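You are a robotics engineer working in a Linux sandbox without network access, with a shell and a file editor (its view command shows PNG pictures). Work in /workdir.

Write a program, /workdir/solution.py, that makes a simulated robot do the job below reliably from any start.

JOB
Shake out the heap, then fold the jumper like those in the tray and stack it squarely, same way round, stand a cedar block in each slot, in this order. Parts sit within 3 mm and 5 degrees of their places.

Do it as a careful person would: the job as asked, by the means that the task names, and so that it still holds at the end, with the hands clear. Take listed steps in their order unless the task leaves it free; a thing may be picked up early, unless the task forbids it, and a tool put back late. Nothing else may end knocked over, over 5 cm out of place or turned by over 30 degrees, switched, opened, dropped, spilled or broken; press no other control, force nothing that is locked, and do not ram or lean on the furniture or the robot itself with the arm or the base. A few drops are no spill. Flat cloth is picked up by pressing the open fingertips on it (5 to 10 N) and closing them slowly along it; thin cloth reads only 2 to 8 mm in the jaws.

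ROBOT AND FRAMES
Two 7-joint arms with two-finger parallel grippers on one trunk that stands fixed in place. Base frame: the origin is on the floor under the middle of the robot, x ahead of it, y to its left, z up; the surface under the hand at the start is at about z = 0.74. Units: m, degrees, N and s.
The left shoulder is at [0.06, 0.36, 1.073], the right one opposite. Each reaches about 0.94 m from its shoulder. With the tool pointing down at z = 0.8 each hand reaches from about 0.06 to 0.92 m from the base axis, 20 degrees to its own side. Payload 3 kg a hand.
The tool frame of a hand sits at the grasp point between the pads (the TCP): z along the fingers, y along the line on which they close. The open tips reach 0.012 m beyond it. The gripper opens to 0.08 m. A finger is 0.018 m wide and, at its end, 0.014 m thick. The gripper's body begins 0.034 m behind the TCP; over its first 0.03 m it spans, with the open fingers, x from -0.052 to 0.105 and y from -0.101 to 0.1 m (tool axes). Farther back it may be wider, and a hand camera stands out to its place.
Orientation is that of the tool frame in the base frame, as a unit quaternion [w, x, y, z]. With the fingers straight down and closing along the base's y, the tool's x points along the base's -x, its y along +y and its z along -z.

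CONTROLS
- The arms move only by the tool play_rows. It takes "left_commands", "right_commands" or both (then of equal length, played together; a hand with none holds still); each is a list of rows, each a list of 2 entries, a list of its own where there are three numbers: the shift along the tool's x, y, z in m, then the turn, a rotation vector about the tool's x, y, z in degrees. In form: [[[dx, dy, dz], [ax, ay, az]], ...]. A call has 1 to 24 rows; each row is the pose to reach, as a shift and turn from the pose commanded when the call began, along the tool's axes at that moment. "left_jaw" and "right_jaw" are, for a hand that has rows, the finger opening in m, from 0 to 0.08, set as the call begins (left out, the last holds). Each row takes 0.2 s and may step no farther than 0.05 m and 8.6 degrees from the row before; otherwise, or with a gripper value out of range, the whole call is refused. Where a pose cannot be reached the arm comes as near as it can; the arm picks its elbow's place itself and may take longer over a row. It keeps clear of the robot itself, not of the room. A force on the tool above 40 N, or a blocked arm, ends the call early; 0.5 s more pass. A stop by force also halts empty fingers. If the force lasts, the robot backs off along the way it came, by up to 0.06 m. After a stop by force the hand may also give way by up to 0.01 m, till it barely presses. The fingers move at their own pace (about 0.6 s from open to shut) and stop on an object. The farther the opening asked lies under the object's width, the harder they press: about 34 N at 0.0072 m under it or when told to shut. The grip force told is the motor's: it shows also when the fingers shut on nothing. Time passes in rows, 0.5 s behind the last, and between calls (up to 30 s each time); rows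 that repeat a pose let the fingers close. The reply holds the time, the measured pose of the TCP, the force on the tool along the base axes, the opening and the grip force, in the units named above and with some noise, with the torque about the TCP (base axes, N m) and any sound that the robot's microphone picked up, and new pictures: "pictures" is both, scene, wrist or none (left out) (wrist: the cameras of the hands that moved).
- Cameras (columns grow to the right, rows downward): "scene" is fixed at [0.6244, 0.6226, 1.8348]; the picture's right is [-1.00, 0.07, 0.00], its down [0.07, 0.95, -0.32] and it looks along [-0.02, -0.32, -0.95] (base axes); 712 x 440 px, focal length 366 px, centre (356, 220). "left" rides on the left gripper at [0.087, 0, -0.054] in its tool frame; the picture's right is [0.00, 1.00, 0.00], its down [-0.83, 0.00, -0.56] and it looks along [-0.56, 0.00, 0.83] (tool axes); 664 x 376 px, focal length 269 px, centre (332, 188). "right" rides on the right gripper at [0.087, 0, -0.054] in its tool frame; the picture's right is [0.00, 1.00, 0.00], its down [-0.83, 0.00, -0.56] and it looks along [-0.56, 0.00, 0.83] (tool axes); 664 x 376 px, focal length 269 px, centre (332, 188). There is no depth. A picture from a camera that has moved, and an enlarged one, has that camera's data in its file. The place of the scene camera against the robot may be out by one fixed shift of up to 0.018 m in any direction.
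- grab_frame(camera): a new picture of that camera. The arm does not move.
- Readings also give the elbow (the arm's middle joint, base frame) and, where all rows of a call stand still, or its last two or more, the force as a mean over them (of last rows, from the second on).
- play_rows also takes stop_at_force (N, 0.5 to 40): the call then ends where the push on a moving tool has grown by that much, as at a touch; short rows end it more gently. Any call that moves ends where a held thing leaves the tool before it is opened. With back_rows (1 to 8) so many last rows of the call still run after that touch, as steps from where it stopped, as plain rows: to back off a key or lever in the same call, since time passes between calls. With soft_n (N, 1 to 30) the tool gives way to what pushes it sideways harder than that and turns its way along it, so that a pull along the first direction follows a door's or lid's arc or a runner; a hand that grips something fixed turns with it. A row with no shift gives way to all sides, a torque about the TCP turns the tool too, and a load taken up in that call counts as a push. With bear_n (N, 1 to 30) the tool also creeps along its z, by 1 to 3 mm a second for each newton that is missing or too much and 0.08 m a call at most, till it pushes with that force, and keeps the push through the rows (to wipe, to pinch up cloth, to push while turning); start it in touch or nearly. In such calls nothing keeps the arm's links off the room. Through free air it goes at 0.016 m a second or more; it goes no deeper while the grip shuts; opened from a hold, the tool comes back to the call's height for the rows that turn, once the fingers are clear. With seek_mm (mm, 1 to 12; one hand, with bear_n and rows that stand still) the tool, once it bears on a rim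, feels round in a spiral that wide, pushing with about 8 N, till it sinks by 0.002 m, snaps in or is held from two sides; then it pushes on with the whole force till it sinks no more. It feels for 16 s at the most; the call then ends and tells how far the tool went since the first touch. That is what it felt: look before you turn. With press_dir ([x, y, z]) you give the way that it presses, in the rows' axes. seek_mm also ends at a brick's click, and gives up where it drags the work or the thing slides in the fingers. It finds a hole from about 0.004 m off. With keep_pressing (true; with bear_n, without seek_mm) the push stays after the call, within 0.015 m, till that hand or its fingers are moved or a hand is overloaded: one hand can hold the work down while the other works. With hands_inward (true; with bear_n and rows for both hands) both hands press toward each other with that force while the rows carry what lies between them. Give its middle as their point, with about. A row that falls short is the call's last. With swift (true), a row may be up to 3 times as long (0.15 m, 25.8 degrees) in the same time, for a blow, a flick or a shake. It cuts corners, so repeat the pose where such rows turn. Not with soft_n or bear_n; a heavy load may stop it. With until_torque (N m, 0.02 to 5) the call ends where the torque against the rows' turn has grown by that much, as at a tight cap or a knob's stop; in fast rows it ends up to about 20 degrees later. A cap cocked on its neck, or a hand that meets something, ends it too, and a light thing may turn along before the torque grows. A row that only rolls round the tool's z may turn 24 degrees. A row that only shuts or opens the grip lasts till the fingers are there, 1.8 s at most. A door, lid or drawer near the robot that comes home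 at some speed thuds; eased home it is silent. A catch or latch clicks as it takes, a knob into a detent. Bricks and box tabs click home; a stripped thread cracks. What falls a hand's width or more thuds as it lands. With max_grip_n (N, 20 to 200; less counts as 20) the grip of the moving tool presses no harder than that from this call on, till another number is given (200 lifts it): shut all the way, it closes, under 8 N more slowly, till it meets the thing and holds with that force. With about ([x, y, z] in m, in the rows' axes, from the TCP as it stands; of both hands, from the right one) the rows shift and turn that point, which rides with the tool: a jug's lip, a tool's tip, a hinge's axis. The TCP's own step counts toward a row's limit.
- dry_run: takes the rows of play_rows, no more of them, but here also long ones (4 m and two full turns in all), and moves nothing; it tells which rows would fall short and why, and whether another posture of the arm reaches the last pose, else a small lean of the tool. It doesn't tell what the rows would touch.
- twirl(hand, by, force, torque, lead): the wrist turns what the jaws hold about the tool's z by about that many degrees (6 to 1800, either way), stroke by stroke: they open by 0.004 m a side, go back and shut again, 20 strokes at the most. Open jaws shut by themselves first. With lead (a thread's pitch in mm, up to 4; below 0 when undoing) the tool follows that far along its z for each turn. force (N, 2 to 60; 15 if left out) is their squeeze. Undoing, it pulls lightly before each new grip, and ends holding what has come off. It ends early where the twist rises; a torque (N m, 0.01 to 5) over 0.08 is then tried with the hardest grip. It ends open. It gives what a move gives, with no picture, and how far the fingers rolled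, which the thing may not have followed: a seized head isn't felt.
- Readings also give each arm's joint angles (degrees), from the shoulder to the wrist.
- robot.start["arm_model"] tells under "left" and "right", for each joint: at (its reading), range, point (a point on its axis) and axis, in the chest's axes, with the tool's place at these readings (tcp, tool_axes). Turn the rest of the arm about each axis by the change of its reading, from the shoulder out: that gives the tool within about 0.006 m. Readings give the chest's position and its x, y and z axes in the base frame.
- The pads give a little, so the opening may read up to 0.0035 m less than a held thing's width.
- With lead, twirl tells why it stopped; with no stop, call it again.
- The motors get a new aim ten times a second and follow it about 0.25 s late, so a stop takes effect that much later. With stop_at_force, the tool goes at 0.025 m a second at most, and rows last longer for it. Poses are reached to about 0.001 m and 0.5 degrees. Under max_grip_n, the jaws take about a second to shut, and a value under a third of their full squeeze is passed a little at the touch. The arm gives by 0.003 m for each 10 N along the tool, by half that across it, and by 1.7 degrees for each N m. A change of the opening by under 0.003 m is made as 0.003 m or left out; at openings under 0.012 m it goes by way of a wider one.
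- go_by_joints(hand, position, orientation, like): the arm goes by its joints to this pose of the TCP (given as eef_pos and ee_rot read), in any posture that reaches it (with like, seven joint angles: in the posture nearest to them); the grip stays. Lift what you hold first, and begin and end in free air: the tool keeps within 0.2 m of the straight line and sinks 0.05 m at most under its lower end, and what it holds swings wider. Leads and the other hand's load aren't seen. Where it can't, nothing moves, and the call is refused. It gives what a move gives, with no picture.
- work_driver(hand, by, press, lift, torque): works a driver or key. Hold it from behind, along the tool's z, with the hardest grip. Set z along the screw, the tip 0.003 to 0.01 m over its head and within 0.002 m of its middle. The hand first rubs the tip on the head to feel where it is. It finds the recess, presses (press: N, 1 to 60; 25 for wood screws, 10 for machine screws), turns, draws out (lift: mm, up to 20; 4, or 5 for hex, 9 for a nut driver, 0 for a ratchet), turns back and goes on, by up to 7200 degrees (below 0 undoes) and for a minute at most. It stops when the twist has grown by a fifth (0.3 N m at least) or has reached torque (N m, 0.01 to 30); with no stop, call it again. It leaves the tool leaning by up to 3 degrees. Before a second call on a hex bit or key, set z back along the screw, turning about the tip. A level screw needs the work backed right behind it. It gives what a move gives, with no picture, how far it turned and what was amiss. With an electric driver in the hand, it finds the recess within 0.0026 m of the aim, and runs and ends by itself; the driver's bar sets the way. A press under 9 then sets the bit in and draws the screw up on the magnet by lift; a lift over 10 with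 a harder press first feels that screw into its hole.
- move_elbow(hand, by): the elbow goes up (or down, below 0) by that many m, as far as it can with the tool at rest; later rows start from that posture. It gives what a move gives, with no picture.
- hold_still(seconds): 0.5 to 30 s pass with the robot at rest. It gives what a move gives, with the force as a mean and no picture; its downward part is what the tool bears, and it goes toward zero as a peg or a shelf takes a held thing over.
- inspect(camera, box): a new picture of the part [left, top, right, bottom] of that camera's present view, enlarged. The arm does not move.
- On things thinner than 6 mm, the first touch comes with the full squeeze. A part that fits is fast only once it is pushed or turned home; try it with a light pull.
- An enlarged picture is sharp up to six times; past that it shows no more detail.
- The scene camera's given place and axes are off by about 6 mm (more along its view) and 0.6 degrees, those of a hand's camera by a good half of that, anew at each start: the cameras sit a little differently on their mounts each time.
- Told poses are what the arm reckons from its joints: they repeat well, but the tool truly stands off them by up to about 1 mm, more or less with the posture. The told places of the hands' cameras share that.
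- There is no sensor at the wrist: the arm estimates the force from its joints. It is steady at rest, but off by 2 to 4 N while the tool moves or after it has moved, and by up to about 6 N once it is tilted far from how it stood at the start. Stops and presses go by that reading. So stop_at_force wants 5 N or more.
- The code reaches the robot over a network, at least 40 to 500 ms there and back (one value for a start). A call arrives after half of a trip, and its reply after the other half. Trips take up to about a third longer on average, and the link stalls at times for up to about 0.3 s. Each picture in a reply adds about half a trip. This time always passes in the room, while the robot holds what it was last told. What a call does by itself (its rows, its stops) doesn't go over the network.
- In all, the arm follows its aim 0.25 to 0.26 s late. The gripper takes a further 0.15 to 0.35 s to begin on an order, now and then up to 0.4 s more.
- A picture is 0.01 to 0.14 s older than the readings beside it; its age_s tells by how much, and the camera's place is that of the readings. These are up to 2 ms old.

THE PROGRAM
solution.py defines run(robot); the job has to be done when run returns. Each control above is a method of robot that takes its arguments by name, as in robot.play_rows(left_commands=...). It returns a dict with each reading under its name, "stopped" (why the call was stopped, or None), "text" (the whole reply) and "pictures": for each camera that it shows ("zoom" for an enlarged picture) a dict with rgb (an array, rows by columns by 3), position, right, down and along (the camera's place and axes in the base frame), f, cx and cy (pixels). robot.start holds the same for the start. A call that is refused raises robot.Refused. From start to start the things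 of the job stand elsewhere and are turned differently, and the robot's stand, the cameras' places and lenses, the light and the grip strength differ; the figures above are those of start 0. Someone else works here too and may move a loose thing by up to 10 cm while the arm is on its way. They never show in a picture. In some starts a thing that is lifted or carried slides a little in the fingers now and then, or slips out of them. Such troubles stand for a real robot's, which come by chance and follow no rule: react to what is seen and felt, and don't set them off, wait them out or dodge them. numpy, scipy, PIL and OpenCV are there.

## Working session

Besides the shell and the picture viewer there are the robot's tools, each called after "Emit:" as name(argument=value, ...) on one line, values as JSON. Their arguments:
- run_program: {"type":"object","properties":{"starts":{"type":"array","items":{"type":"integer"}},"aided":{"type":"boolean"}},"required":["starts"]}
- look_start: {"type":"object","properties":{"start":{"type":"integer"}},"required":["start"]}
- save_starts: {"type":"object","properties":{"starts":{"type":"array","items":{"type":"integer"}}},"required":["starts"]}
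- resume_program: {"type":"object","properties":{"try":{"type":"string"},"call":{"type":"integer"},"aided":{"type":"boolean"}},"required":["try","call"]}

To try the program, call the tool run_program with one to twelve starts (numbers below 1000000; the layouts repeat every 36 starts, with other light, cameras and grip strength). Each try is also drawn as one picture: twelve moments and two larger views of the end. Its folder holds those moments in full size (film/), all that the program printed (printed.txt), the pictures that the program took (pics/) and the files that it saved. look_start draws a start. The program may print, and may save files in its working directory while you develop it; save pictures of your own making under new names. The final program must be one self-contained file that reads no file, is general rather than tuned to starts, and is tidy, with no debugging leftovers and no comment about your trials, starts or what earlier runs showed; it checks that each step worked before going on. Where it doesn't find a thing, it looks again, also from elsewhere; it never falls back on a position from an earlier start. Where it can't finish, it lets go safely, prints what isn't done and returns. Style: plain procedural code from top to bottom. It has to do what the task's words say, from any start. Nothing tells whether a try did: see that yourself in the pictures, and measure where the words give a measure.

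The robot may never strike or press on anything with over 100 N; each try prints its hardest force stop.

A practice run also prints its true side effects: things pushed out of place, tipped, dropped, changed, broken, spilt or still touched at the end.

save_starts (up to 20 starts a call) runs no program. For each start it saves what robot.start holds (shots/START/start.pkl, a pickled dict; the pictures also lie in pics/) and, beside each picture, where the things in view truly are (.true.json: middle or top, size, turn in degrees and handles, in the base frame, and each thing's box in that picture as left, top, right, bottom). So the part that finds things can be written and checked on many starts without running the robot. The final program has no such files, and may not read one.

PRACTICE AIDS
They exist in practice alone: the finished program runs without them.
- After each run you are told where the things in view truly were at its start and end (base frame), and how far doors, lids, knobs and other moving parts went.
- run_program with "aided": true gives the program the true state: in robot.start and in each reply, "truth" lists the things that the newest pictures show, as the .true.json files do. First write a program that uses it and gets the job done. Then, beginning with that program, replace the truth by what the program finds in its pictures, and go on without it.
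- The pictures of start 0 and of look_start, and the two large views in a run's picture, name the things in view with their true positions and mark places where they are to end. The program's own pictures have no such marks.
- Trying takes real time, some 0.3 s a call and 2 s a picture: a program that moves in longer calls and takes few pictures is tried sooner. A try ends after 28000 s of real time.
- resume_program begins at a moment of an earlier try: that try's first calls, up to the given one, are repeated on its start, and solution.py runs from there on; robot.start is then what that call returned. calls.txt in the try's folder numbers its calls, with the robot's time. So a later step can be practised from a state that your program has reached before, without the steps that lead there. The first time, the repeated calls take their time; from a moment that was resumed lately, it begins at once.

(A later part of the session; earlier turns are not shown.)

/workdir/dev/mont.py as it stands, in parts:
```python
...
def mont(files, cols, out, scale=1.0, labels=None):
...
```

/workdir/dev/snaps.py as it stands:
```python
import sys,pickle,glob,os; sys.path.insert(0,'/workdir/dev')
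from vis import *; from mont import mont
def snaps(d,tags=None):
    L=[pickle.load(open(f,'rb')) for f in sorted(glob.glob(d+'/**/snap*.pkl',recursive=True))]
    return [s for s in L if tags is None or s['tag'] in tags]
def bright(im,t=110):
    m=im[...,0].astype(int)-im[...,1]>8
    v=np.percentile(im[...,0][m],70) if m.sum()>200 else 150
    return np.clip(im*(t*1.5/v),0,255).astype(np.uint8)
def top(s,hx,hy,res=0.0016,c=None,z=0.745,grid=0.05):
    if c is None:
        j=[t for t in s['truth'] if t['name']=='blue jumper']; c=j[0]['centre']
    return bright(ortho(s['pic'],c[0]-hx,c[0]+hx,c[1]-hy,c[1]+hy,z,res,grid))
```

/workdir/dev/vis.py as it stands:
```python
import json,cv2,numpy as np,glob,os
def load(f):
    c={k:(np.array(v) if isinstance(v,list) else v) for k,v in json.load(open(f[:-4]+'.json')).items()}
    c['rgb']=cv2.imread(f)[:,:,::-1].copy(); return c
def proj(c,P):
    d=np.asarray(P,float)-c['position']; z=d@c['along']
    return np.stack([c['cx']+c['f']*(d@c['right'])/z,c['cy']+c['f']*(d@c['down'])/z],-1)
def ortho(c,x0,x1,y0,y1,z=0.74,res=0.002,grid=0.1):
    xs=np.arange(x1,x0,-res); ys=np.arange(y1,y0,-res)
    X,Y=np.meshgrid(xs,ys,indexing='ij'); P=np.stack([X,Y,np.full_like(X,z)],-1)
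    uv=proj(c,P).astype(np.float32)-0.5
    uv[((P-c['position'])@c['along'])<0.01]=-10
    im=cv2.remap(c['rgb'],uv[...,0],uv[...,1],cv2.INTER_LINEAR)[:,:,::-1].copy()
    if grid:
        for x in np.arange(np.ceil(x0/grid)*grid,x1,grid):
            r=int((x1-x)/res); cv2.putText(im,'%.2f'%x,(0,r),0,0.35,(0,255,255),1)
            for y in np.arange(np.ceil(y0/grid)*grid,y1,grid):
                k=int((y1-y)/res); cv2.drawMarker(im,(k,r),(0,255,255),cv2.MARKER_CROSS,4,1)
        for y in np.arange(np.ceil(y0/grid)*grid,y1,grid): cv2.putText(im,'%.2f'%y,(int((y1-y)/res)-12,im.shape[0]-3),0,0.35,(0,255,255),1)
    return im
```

Emit:
run_program(starts=[0,34,1,9,2,13,21,17,15,28,12,22], aided=true)

```text
start 0: the program ran to its end; ended at 253 s after 109 calls; force stops 1, the hardest at 40 N; side effects: wl jumper is still touched; picture: runs/011_start0/film.png
truly, at the start (base frame, m): blue jumper middle [0.727, 0.697, 0.767], its own corners (two of the hem, then the upper outer ends) [[0.707, 0.607, 0.742], [0.67, 0.812, 0.744], [0.732, 0.75, 0.744], [0.781, 0.69, 0.741]], the middle of its top edge [0.665, 0.693, 0.742], 19% lying open; cedar block middle [0.681, -0.026, 0.773], turned -12.0 degrees; cedar block middle [0.724, -0.016, 0.773], turned -90.0 degrees; cedar block middle [0.66, -0.084, 0.773], turned -90.0 degrees; cedar block middle [0.73, -0.072, 0.773], turned -151.0 degrees; folded jumper middle [0.406, -0.058, 0.786], turned -89.0 degrees; woollens tray middle [0.432, -0.06, 0.755], turned -90.0 degrees; folded jumper middle [0.403, -0.059, 0.761], turned -91.0 degrees; cedar block board middle [0.692, -0.05, 0.746], turned -90.0 degrees
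truly, at the end (base frame, m): blue jumper middle [0.636, 0.34, 0.758], its own corners (two of the hem, then the upper outer ends) [[0.647, 0.282, 0.745], [0.659, 0.364, 0.755], [0.689, 0.277, 0.748], [0.677, 0.373, 0.76]], the middle of its top edge [0.676, 0.315, 0.779], 20% lying open; cedar block middle [0.681, -0.026, 0.773], turned -12.0 degrees; cedar block middle [0.724, -0.016, 0.773], turned -90.0 degrees; cedar block middle [0.66, -0.084, 0.773], turned -90.0 degrees; cedar block middle [0.73, -0.072, 0.773], turned -151.0 degrees; cedar block board middle [0.692, -0.05, 0.746], turned -90.0 degrees; woollens tray middle [0.432, -0.06, 0.755], turned -90.0 degrees; folded jumper middle [0.406, -0.058, 0.786], turned -89.0 degrees; folded jumper middle [0.403, -0.059, 0.761], turned -91.0 degrees
c(grips[hand], ends[hand], 0.12, 12) for hand in HANDS}, step=0.035, hold=1)
    ~~~~^^^^^^^^^^^^^^^^^^^^^^^^^^^^^^^^^^^^^^^^^^^^^^^^^^^^^^^^^^^^^^^^^^^^^^^^^^^^^^^^^^^^^^
  File "solution.py", line 236, in move
    raise Trouble(reply["stopped"].split(";")[0])
<run_path>.Trouble: stopped in row 13 (right hand): the force on the tool passed its limit at 40 N (the readings are from after the stop)

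t 253.1 real 2577

start 34: the program ran to its end; ended at 382 s after 165 calls; force stops 1, the hardest at 40 N; side effects: wl jumper is still touched; picture: runs/011_start34/film.png
truly, at the start (base frame, m): blue jumper middle [0.794, 0.602, 0.766], its own corners (two of the hem, then the upper outer ends) [[0.795, 0.509, 0.742], [0.713, 0.701, 0.744], [0.787, 0.655, 0.744], [0.848, 0.607, 0.741]], the middle of its top edge [0.735, 0.583, 0.742], 19% lying open; cedar block middle [0.66, -0.116, 0.773], turned -90.0 degrees; cedar block middle [0.724, -0.116, 0.773], turned -90.0 degrees; cedar block middle [0.682, -0.18, 0.773], turned -116.0 degrees; cedar block middle [0.724, -0.184, 0.773], turned -90.0 degrees; cedar block board middle [0.692, -0.15, 0.746], turned -90.0 degrees; woollens tray middle [0.432, -0.16, 0.755], turned -90.0 degrees; folded jumper middle [0.406, -0.158, 0.786], turned -89.0 degrees; folded jumper middle [0.403, -0.159, 0.761], turned -91.0 degrees; towel middle [0.761, -0.512, 0.76], its own corners [[0.815, -0.598, 0.741], [0.81, -0.5, 0.741], [0.722, -0.445, 0.741], [0.694, -0.516, 0.741]], 17% lying open
truly, at the end (base frame, m): blue jumper middle [0.594, 0.298, 0.752], its own corners (two of the hem, then the upper outer ends) [[0.619, 0.234, 0.761], [0.681, 0.361, 0.753], [0.536, 0.241, 0.758], [0.581, 0.387, 0.741]], the middle of its top edge [0.549, 0.255, 0.742], 34% lying open; cedar block middle [0.66, -0.116, 0.773], turned -90.0 degrees; cedar block middle [0.724, -0.116, 0.773], turned -90.0 degrees; cedar block middle [0.682, -0.18, 0.773], turned -116.0 degrees; cedar block middle [0.724, -0.184, 0.773], turned -90.0 degrees; woollens tray middle [0.432, -0.16, 0.755], turned -90.0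 degrees; folded jumper middle [0.406, -0.158, 0.786], turned -89.0 degrees; folded jumper middle [0.403, -0.159, 0.761], turned -91.0 degrees
p(picture_of('left'),'pack')
    ~~~~~~~~~~~~^^^^^^^^^^^^^^^^
  File "solution.py", line 915, in fold_in_half
    pinch(grips, 0.04, 0.008)
    ~~~~~^^^^^^^^^^^^^^^^^^^^
  File "solution.py", line 674, in pinch
    check_hold(goals)
    ~~~~~~~~~~^^^^^^^
  File "solution.py", line 679, in check_hold
    raise Trouble("no cloth is between the pads")
<run_path>.Trouble: no cloth is between the pads

t 381.7 real 3230

start 1: the program ran to its end; ended at 264 s after 132 calls; force stops 4, the hardest at 40 N; side effects: wl jumper is still touched; picture: runs/011_start1/film.png
truly, at the start (base frame, m): blue jumper middle [0.815, 0.338, 0.766], its own corners (two of the hem, then the upper outer ends) [[0.815, 0.245, 0.742], [0.734, 0.438, 0.744], [0.808, 0.391, 0.744], [0.869, 0.343, 0.741]], the middle of its top edge [0.755, 0.32, 0.742], 19% lying open; cedar block middle [0.71, -0.366, 0.773], turned -90.0 degrees; cedar block middle [0.727, -0.422, 0.773], turned 46.0 degrees; cedar block middle [0.682, -0.293, 0.751], turned 179.0 degrees; cedar block middle [0.774, -0.434, 0.773], turned -90.0 degrees; folded jumper middle [0.456, -0.408, 0.786], turned -89.0 degrees; folded jumper middle [0.453, -0.409, 0.761], turned -91.0 degrees; woollens tray middle [0.482, -0.41, 0.755], turned -90.0 degrees; cedar block board middle [0.742, -0.4, 0.746], turned -90.0 degrees
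truly, at the end (base frame, m): blue jumper middle [0.614, 0.135, 0.751], its own corners (two of the hem, then the upper outer ends) [[0.621, 0.101, 0.766], [0.711, 0.149, 0.756], [0.496, 0.146, 0.783], [0.619, 0.232, 0.741]], the middle of its top edge [0.538, 0.084, 0.741], 37% lying open; cedar block middle [0.71, -0.366, 0.773], turned -90.0 degrees; cedar block middle [0.727, -0.422, 0.773], turned 46.0 degrees; cedar block middle [0.682, -0.293, 0.751], turned 179.0 degrees; cedar block middle [0.774, -0.434, 0.773], turned -90.0 degrees
p(picture_of('left'),'pack')
    ~~~~~~~~~~~~^^^^^^^^^^^^^^^^
  File "solution.py", line 915, in fold_in_half
    pinch(grips, 0.04, 0.008)
    ~~~~~^^^^^^^^^^^^^^^^^^^^
  File "solution.py", line 674, in pinch
    check_hold(goals)
    ~~~~~~~~~~^^^^^^^
  File "solution.py", line 679, in check_hold
    raise Trouble("no cloth is between the pads")
<run_path>.Trouble: no cloth is between the pads

t 263.7 real 2591

start 9: the program ran to its end; ended at 249 s after 107 calls; force stops 0; side effects: none; picture: runs/011_start9/film.png
truly, at the start (base frame, m): blue jumper middle [0.706, 0.379, 0.766], its own corners (two of the hem, then the upper outer ends) [[0.716, 0.287, 0.742], [0.615, 0.47, 0.744], [0.693, 0.431, 0.744], [0.759, 0.39, 0.741]], the middle of its top edge [0.648, 0.355, 0.742], 19% lying open; cedar block middle [0.724, -0.399, 0.773], turned -170.0 degrees; cedar block middle [0.679, -0.327, 0.773], turned 159.0 degrees; cedar block middle [0.66, -0.384, 0.773], turned -90.0 degrees; cedar block middle [0.811, -0.406, 0.751], turned -91.0 degrees; folded jumper middle [0.406, -0.358, 0.786], turned -89.0 degrees; woollens tray middle [0.432, -0.36, 0.755], turned -90.0 degrees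; cedar block board middle [0.692, -0.35, 0.746], turned -90.0 degrees; folded jumper middle [0.403, -0.359, 0.761], turned -91.0 degrees
truly, at the end (base frame, m): blue jumper middle [0.457, -0.359, 0.808], its own corners (two of the hem, then the upper outer ends) [[0.529, -0.319, 0.756], [0.557, -0.427, 0.772], [0.456, -0.424, 0.816], [0.446, -0.325, 0.808]], the middle of its top edge [0.467, -0.384, 0.828], 24% lying open; cedar block middle [0.724, -0.399, 0.773], turned -170.0 degrees; cedar block middle [0.679, -0.327, 0.773], turned 159.0 degrees; cedar block middle [0.66, -0.384, 0.773], turned -90.0 degrees; cedar block middle [0.811, -0.406, 0.751], turned -91.0 degrees; folded jumper middle [0.406, -0.358, 0.786], turned -89.0 degrees; folded jumper middle [0.403, -0.359, 0.761], turned -91.0 degrees; woollens tray middle [0.432, -0.36, 0.755], turned -90.0 degrees; cedar block board middle [0.692, -0.35, 0.746], turned -90.0 degrees
t 249.0 real 2415

start 2: the program ran to its end; ended at 365 s after 164 calls; force stops 3, the hardest at 40 N; side effects: wl jumper is still touched; picture: runs/011_start2/film.png
truly, at the start (base frame, m): blue jumper middle [0.747, 0.297, 0.766], its own corners (two of the hem, then the upper outer ends) [[0.776, 0.209, 0.742], [0.639, 0.366, 0.744], [0.723, 0.345, 0.744], [0.797, 0.319, 0.741]], the middle of its top edge [0.696, 0.261, 0.742], 19% lying open; cedar block middle [0.677, -0.438, 0.773], turned 142.0 degrees; cedar block middle [0.723, -0.419, 0.773], turned -92.0 degrees; cedar block middle [0.657, -0.485, 0.773], turned -92.0 degrees; cedar block middle [0.721, -0.487, 0.773], turned -92.0 degrees; folded jumper middle [0.406, -0.458, 0.786], turned -89.0 degrees; woollens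 tray middle [0.432, -0.46, 0.755], turned -90.0 degrees; folded jumper middle [0.403, -0.459, 0.761], turned -91.0 degrees; cedar block board middle [0.69, -0.452, 0.746], turned -92.0 degrees
truly, at the end (base frame, m): blue jumper middle [0.548, 0.091, 0.75], its own corners (two of the hem, then the upper outer ends) [[0.676, 0.124, 0.753], [0.632, 0.033, 0.756], [0.402, 0.133, 0.759], [0.424, 0.049, 0.753]], the middle of its top edge [0.369, 0.1, 0.742], 42% lying open; cedar block middle [0.677, -0.438, 0.773], turned 142.0 degrees; cedar block middle [0.723, -0.419, 0.773], turned -92.0 degrees; cedar block middle [0.657, -0.485, 0.773], turned -92.0 degrees; cedar block middle [0.721, -0.487, 0.773], turned -92.0 degrees
p(picture_of('left'),'pack')
    ~~~~~~~~~~~~^^^^^^^^^^^^^^^^
  File "solution.py", line 915, in fold_in_half
    pinch(grips, 0.04, 0.008)
    ~~~~~^^^^^^^^^^^^^^^^^^^^
  File "solution.py", line 674, in pinch
    check_hold(goals)
    ~~~~~~~~~~^^^^^^^
  File "solution.py", line 679, in check_hold
    raise Trouble("no cloth is between the pads")
<run_path>.Trouble: no cloth is between the pads

t 364.6 real 3042

start 13: the program ran to its end; ended at 360 s after 148 calls; force stops 1, the hardest at 40 N; side effects: none; picture: runs/011_start13/film.png
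truly, at the start (base frame, m): blue jumper middle [0.782, 0.411, 0.766], its own corners (two of the hem, then the upper outer ends) [[0.764, 0.32, 0.742], [0.723, 0.525, 0.744], [0.786, 0.464, 0.744], [0.837, 0.405, 0.741]], the middle of its top edge [0.72, 0.405, 0.742], 19% lying open; cedar block middle [0.76, -0.316, 0.773], turned -90.0 degrees; cedar block middle [0.824, -0.316, 0.773], turned -90.0 degrees; cedar block middle [0.76, -0.384, 0.773], turned -90.0 degrees; cedar block middle [0.824, -0.384, 0.773], turned -90.0 degrees; folded jumper middle [0.506, -0.358, 0.786], turned -89.0 degrees; folded jumper middle [0.503, -0.359, 0.761], turned -91.0 degrees; woollens tray middle [0.532, -0.36, 0.755], turned -90.0 degrees; cedar block board middle [0.792, -0.35, 0.746], turned -90.0 degrees
truly, at the end (base frame, m): blue jumper middle [0.501, -0.356, 0.813], its own corners (two of the hem, then the upper outer ends) [[0.587, -0.348, 0.805], [0.608, -0.387, 0.809], [0.553, -0.399, 0.81], [0.54, -0.29, 0.807]], the middle of its top edge [0.59, -0.341, 0.808], 24% lying open; cedar block middle [0.76, -0.316, 0.773], turned -90.0 degrees; cedar block middle [0.824, -0.316, 0.773], turned -90.0 degrees; cedar block middle [0.76, -0.384, 0.773], turned -90.0 degrees; cedar block middle [0.824, -0.384, 0.773], turned -90.0 degrees; folded jumper middle [0.506, -0.358, 0.786], turned -89.0 degrees; folded jumper middle [0.503, -0.359, 0.761], turned -91.0 degrees; woollens tray middle [0.532, -0.36, 0.755], turned -90.0 degrees; cedar block board middle [0.792, -0.35, 0.746], turned -90.0 degrees
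t 360.0 real 2993

start 21: the program ran to its end; ended at 400 s after 156 calls; force stops 1, the hardest at 40 N; side effects: wl tray was pushed out of place; wl jumper is still touched; picture: runs/011_start21/film.png
truly, at the start (base frame, m): blue jumper middle [0.683, 0.062, 0.766], its own corners (two of the hem, then the upper outer ends) [[0.712, -0.027, 0.742], [0.575, 0.131, 0.744], [0.659, 0.11, 0.744], [0.733, 0.083, 0.741]], the middle of its top edge [0.632, 0.025, 0.742], 19% lying open; cedar block middle [0.61, -0.666, 0.773], turned -90.0 degrees; cedar block middle [0.674, -0.666, 0.773], turned -90.0 degrees; cedar block middle [0.61, -0.734, 0.773], turned -90.0 degrees; cedar block middle [0.674, -0.734, 0.773], turned -90.0 degrees; folded jumper middle [0.356, -0.708, 0.786], turned -89.0 degrees; folded jumper middle [0.353, -0.709, 0.761], turned -91.0 degrees; woollens tray middle [0.382, -0.71, 0.755], turned -90.0 degrees
truly, at the end (base frame, m): blue jumper middle [0.254, -0.384, 0.893], its own corners (two of the hem, then the upper outer ends) [[0.318, -0.354, 0.801], [0.256, -0.36, 0.938], [0.271, -0.421, 0.955], [0.28, -0.369, 0.983]], the middle of its top edge [0.268, -0.434, 0.976], 12% lying open; cedar block middle [0.61, -0.666, 0.773], turned -90.0 degrees; cedar block middle [0.674, -0.666, 0.773], turned -90.0 degrees; cedar block middle [0.61, -0.734, 0.773], turned -90.0 degrees; cedar block middle [0.674, -0.734, 0.773], turned -90.0 degrees; folded jumper middle [0.357, -0.408, 0.786], turned -89.0 degrees; folded jumper middle [0.354, -0.409, 0.761], turned -91.0 degrees; woollens tray middle [0.383, -0.409, 0.755], turned -90.0 degrees
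ile "solution.py", line 977, in transfer
    move(seq(at(-d*0.1,0.155),at(-d*0.05,0.135),at(d*0.02,0.075),at(d*(0.088-inset),0.012)),step=0.02,hold=1)
    ~~~~^^^^^^^^^^^^^^^^^^^^^^^^^^^^^^^^^^^^^^^^^^^^^^^^^^^^^^^^^^^^^^^^^^^^^^^^^^^^^^^^^^^^^^^^^^^^^^^^^^^^^
  File "solution.py", line 244, in move
    raise Trouble("an arm cannot follow its way")
<run_path>.Trouble: an arm cannot follow its way

t 400.1 real 2939

start 17: the program ran to its end; ended at 339 s after 138 calls; force stops 8, the hardest at 40 N; side effects: none; picture: runs/011_start17/film.png
truly, at the start (base frame, m): blue jumper middle [0.83, 0.41, 0.766], its own corners (two of the hem, then the upper outer ends) [[0.86, 0.322, 0.742], [0.721, 0.478, 0.744], [0.806, 0.457, 0.744], [0.879, 0.432, 0.741]], the middle of its top edge [0.779, 0.373, 0.742], 19% lying open; cedar block middle [0.729, -0.289, 0.773], turned 88.0 degrees; cedar block middle [0.774, -0.266, 0.773], turned -90.0 degrees; cedar block middle [0.819, -0.219, 0.765], turned 143.0 degrees; cedar block middle [0.75, -0.343, 0.773], turned -46.0 degrees; folded jumper middle [0.456, -0.308, 0.786], turned -89.0 degrees; woollens tray middle [0.482, -0.31, 0.755], turned -90.0 degrees; folded jumper middle [0.453, -0.309, 0.761], turned -91.0 degrees; cedar block board middle [0.742, -0.3, 0.746], turned -90.0 degrees
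truly, at the end (base frame, m): blue jumper middle [0.466, -0.284, 0.793], its own corners (two of the hem, then the upper outer ends) [[0.445, -0.127, 0.745], [0.457, -0.404, 0.776], [0.504, -0.419, 0.805], [0.475, -0.176, 0.783]], the middle of its top edge [0.523, -0.294, 0.817], 31% lying open; cedar block middle [0.729, -0.289, 0.773], turned 88.0 degrees; cedar block middle [0.774, -0.266, 0.773], turned -90.0 degrees; cedar block middle [0.819, -0.219, 0.765], turned 143.0 degrees; cedar block middle [0.75, -0.343, 0.773], turned -46.0 degrees; folded jumper middle [0.456, -0.306, 0.786], turned -88.0 degrees; folded jumper middle [0.453, -0.307, 0.761], turned -89.0 degrees; woollens tray middle [0.483, -0.307, 0.755], turned -89.0 degrees; cedar block board middle [0.742, -0.3, 0.746], turned -90.0 degrees
t 339.3 real 2637

start 15: the program ran to its end; ended at 286 s after 114 calls; force stops 3, the hardest at 40 N; side effects: none; picture: runs/011_start15/film.png
truly, at the start (base frame, m): blue jumper middle [0.781, 0.499, 0.766], its own corners (two of the hem, then the upper outer ends) [[0.804, 0.409, 0.742], [0.678, 0.576, 0.744], [0.761, 0.549, 0.744], [0.832, 0.517, 0.741]], the middle of its top edge [0.728, 0.467, 0.742], 18% lying open; cedar block middle [0.66, -0.216, 0.773], turned -90.0 degrees; cedar block middle [0.724, -0.216, 0.773], turned -90.0 degrees; cedar block middle [0.663, -0.275, 0.773], turned -117.0 degrees; cedar block middle [0.725, -0.268, 0.773], turned 22.0 degrees; cedar block board middle [0.692, -0.25, 0.746], turned -90.0 degrees; folded jumper middle [0.406, -0.258, 0.786], turned -89.0 degrees; woollens tray middle [0.432, -0.26, 0.755], turned -90.0 degrees; folded jumper middle [0.403, -0.259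, 0.761], turned -91.0 degrees; towel middle [0.761, -0.612, 0.76], its own corners [[0.815, -0.698, 0.741], [0.81, -0.6, 0.741], [0.722, -0.545, 0.741], [0.694, -0.616, 0.741]], 17% lying open
truly, at the end (base frame, m): blue jumper middle [0.837, 0.091, 0.752], its own corners (two of the hem, then the upper outer ends) [[0.718, 0.36, 0.751], [0.657, -0.07, 0.742], [0.841, -0.049, 0.752], [0.929, 0.181, 0.754]], the middle of its top edge [0.811, 0.065, 0.742], 32% lying open; cedar block middle [0.66, -0.216, 0.773], turned -90.0 degrees; cedar block middle [0.724, -0.216, 0.773], turned -90.0 degrees; cedar block middle [0.663, -0.275, 0.773], turned -117.0 degrees; cedar block middle [0.725, -0.268, 0.773], turned 22.0 degrees; folded jumper middle [0.406, -0.258, 0.786], turned -89.0 degrees; folded jumper middle [0.403, -0.259, 0.761], turned -91.0 degrees; woollens tray middle [0.432, -0.26, 0.755], turned -90.0 degrees
                      ~~~~^^^^^^^^^^^^^^^^^^^^^^^^^^^^^^^^^^^^^^^^^^
  File "solution.py", line 358, in look
    move({hand: [above, pose]}, hold=1, jaw={hand: 0.08}, pictures="wrist")
    ~~~~^^^^^^^^^^^^^^^^^^^^^^^^^^^^^^^^^^^^^^^^^^^^^^^^^^^^^^^^^^^^^^^^^^^
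  File "solution.py", line 244, in move
    raise Trouble("an arm cannot follow its way")
<run_path>.Trouble: an arm cannot follow its way

t 285.6 real 2710

start 28: the program ran to its end; ended at 260 s after 120 calls; force stops 1, the hardest at 40 N; side effects: wl jumper is still touched; picture: runs/011_start28/film.png
truly, at the start (base frame, m): blue jumper middle [0.689, 0.27, 0.766], its own corners (two of the hem, then the upper outer ends) [[0.701, 0.178, 0.742], [0.597, 0.359, 0.744], [0.676, 0.321, 0.744], [0.742, 0.281, 0.741]], the middle of its top edge [0.632, 0.244, 0.742], 19% lying open; cedar block middle [0.608, -0.481, 0.773], turned -97.0 degrees; cedar block middle [0.675, -0.464, 0.773], turned -93.0 degrees; cedar block middle [0.608, -0.529, 0.773], turned -93.0 degrees; cedar block middle [0.672, -0.532, 0.773], turned -93.0 degrees; folded jumper middle [0.356, -0.508, 0.786], turned -89.0 degrees; folded jumper middle [0.353, -0.509, 0.761], turned -91.0 degrees; woollens tray middle [0.382, -0.51, 0.755], turned -90.0 degrees
truly, at the end (base frame, m): blue jumper middle [0.592, 0.04, 0.75], its own corners (two of the hem, then the upper outer ends) [[0.647, -0.005, 0.746], [0.708, 0.125, 0.749], [0.462, 0.033, 0.758], [0.567, 0.141, 0.742]], the middle of its top edge [0.497, -0.012, 0.741], 37% lying open; cedar block middle [0.608, -0.481, 0.773], turned -97.0 degrees; cedar block middle [0.675, -0.464, 0.773], turned -93.0 degrees; cedar block middle [0.608, -0.529, 0.773], turned -93.0 degrees; cedar block middle [0.672, -0.532, 0.773], turned -93.0 degrees
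p(picture_of('left'),'pack')
    ~~~~~~~~~~~~^^^^^^^^^^^^^^^^
  File "solution.py", line 915, in fold_in_half
    pinch(grips, 0.04, 0.008)
    ~~~~~^^^^^^^^^^^^^^^^^^^^
  File "solution.py", line 674, in pinch
    check_hold(goals)
    ~~~~~~~~~~^^^^^^^
  File "solution.py", line 679, in check_hold
    raise Trouble("no cloth is between the pads")
<run_path>.Trouble: no cloth is between the pads

t 259.6 real 2585

start 12: the program ran to its end; ended at 263 s after 114 calls; force stops 1, the hardest at 40 N; side effects: none; picture: runs/011_start12/film.png
truly, at the start (base frame, m): blue jumper middle [0.765, 0.439, 0.766], its own corners (two of the hem, then the upper outer ends) [[0.76, 0.346, 0.742], [0.691, 0.544, 0.744], [0.762, 0.492, 0.744], [0.82, 0.441, 0.741]], the middle of its top edge [0.705, 0.425, 0.742], 19% lying open; cedar block middle [0.66, -0.266, 0.773], turned -90.0 degrees; cedar block middle [0.72, -0.295, 0.773], turned 75.0 degrees; cedar block middle [0.66, -0.334, 0.773], turned -90.0 degrees; cedar block middle [0.703, -0.348, 0.773], turned 13.0 degrees; cedar block board middle [0.692, -0.3, 0.746], turned -90.0 degrees; folded jumper middle [0.406, -0.308, 0.786], turned -89.0 degrees; woollens tray middle [0.432, -0.31, 0.755], turned -90.0 degrees; folded jumper middle [0.403, -0.309, 0.761], turned -91.0 degrees
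truly, at the end (base frame, m): blue jumper middle [0.452, -0.314, 0.807], its own corners (two of the hem, then the upper outer ends) [[0.533, -0.249, 0.752], [0.542, -0.335, 0.772], [0.453, -0.331, 0.819], [0.421, -0.249, 0.817]], the middle of its top edge [0.444, -0.309, 0.828], 22% lying open; cedar block middle [0.66, -0.266, 0.773], turned -90.0 degrees; cedar block middle [0.72, -0.295, 0.773], turned 75.0 degrees; cedar block middle [0.66, -0.334, 0.773], turned -90.0 degrees; cedar block middle [0.703, -0.348, 0.773], turned 13.0 degrees; folded jumper middle [0.406, -0.308, 0.786], turned -89.0 degrees; folded jumper middle [0.403, -0.309, 0.761], turned -91.0 degrees; woollens tray middle [0.432, -0.31, 0.755], turned -90.0 degrees; cedar block board middle [0.692, -0.3, 0.746], turned -90.0 degrees
t 262.3 real 2532

start 22: the program ran to its end; ended at 448 s after 168 calls; force stops 5, the hardest at 40 N; side effects: none; picture: runs/011_start22/film.png
truly, at the start (base frame, m): blue jumper middle [0.829, 0.337, 0.767], its own corners (two of the hem, then the upper outer ends) [[0.818, 0.245, 0.742], [0.761, 0.446, 0.744], [0.828, 0.391, 0.744], [0.883, 0.335, 0.741]], the middle of its top edge [0.767, 0.327, 0.742], 19% lying open; cedar block middle [0.71, -0.316, 0.773], turned -90.0 degrees; cedar block middle [0.774, -0.316, 0.773], turned -90.0 degrees; cedar block middle [0.73, -0.38, 0.773], turned -96.0 degrees; cedar block middle [0.785, -0.388, 0.773], turned 147.0 degrees; folded jumper middle [0.456, -0.358, 0.786], turned -89.0 degrees; folded jumper middle [0.453, -0.359, 0.761], turned -91.0 degrees
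truly, at the end (base frame, m): blue jumper middle [0.626, 0.169, 0.75], its own corners (two of the hem, then the upper outer ends) [[0.675, 0.496, 0.768], [0.679, -0.159, 0.743], [0.594, 0.025, 0.756], [0.592, 0.314, 0.756]], the middle of its top edge [0.582, 0.166, 0.75], 57% lying open; cedar block middle [0.71, -0.316, 0.773], turned -90.0 degrees; cedar block middle [0.774, -0.316, 0.773], turned -90.0 degrees; cedar block middle [0.73, -0.38, 0.773], turned -96.0 degrees; cedar block middle [0.785, -0.388, 0.773], turned 147.0 degrees; cedar block board middle [0.742, -0.35, 0.746], turned -90.0 degrees
Traceback (most recent call last):
  File "solution.py", line 991, in run
    place,cloth=shake_out()
                ~~~~~~~~~^^
  File "solution.py", line 856, in shake_out
    raise Trouble("the jumper does not come to lie flat")
<run_path>.Trouble: the jumper does not come to lie flat

t 447.6 real 3470
```

```bash
cd /workdir && cat > dev/sheet.py <<'E'
# sheet.py run starts tags [hx hy res cols]: top views, one start per row
import sys; sys.path.insert(0,'/workdir/dev')
from snaps import *
import re
run=sys.argv[1]; starts=sys.argv[2].split(','); tags=sys.argv[3].split(',')
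hx,hy,res=map(float,sys.argv[4:7]) if len(sys.argv)>4 else (0.25,0.25,0.0026)
cols=int(sys.argv[7]) if len(sys.argv)>7 else 10; flow=len(sys.argv)>8
ims=[];lab=[]
for st in starts:
    n=0
    for f in sorted(glob.glob(f'/workdir/runs/{run}_start{st}/snap*.pkl')):
        s=pickle.load(open(f,'rb'))
        if s['tag'] not in tags and tags!=['all']: continue
        j=[t for t in (s['truth'] or []) if t['name']=='blue jumper']
        c=j[0]['centre'] if j else s.get('spot',s['tray'])
        z=0.745 if c[2]<0.78 or not j else 0.81
        try: ims.append(top(s,hx,hy,res,c=c,z=z,grid=0))
        except Exception as e: ims.append(np.zeros((10,10,3),np.uint8))
        lab.append(f"{st} {s['tag'][:9]} {s['t']:.0f}"); n+=1
    while n%cols and not flow: ims.append(np.zeros((10,10,3),np.uint8)); lab.append(''); n+=1
mont(ims,cols,'/workdir/view/a.png',1,lab)
E
python3 dev/sheet.py 011 0,1,9,28,12,13 see_jumper,shake_out,end 0.24,0.24 2>/dev/null; python3 dev/sheet.py 011 0,1,9,28,12,13 see_jumper,shake_out,end 0.24 0.3 0.0032 10
```

```text
(no output)
```

View /workdir/view/a.png

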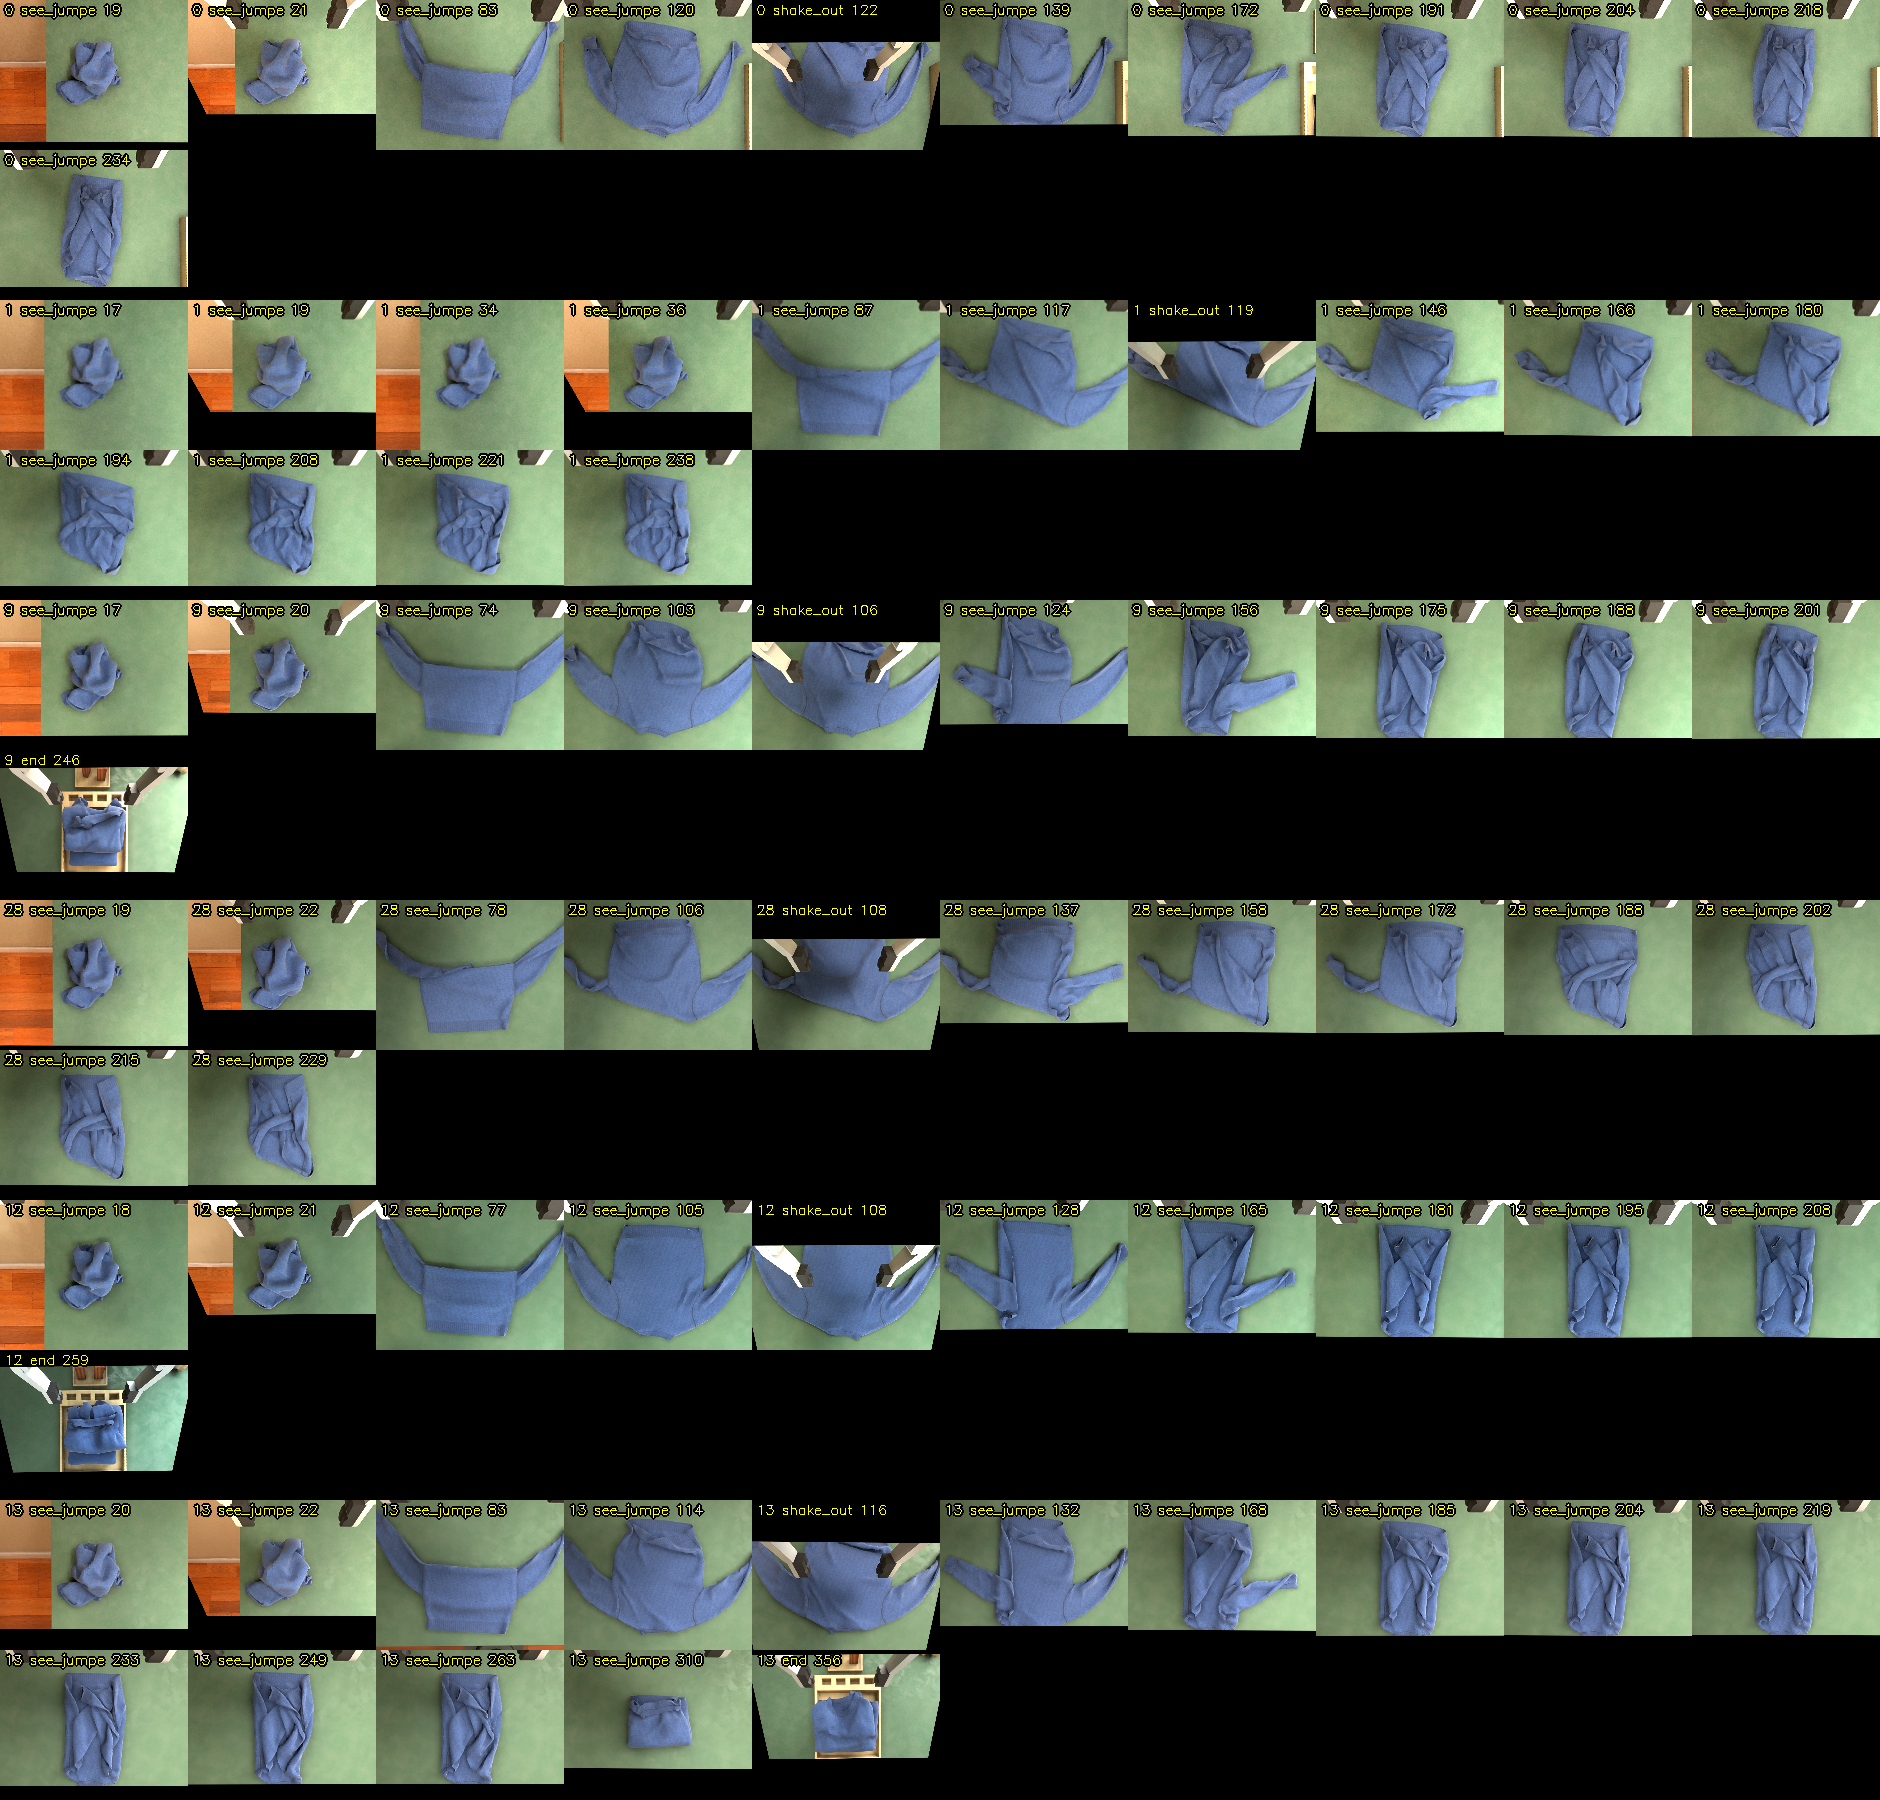

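```bash
cd /workdir && python3 dev/sheet.py 011 34,2,21,17,15,22 see_jumper,drape,end 0.24 0.3 0.0036 12
```

```text
(no output)
```

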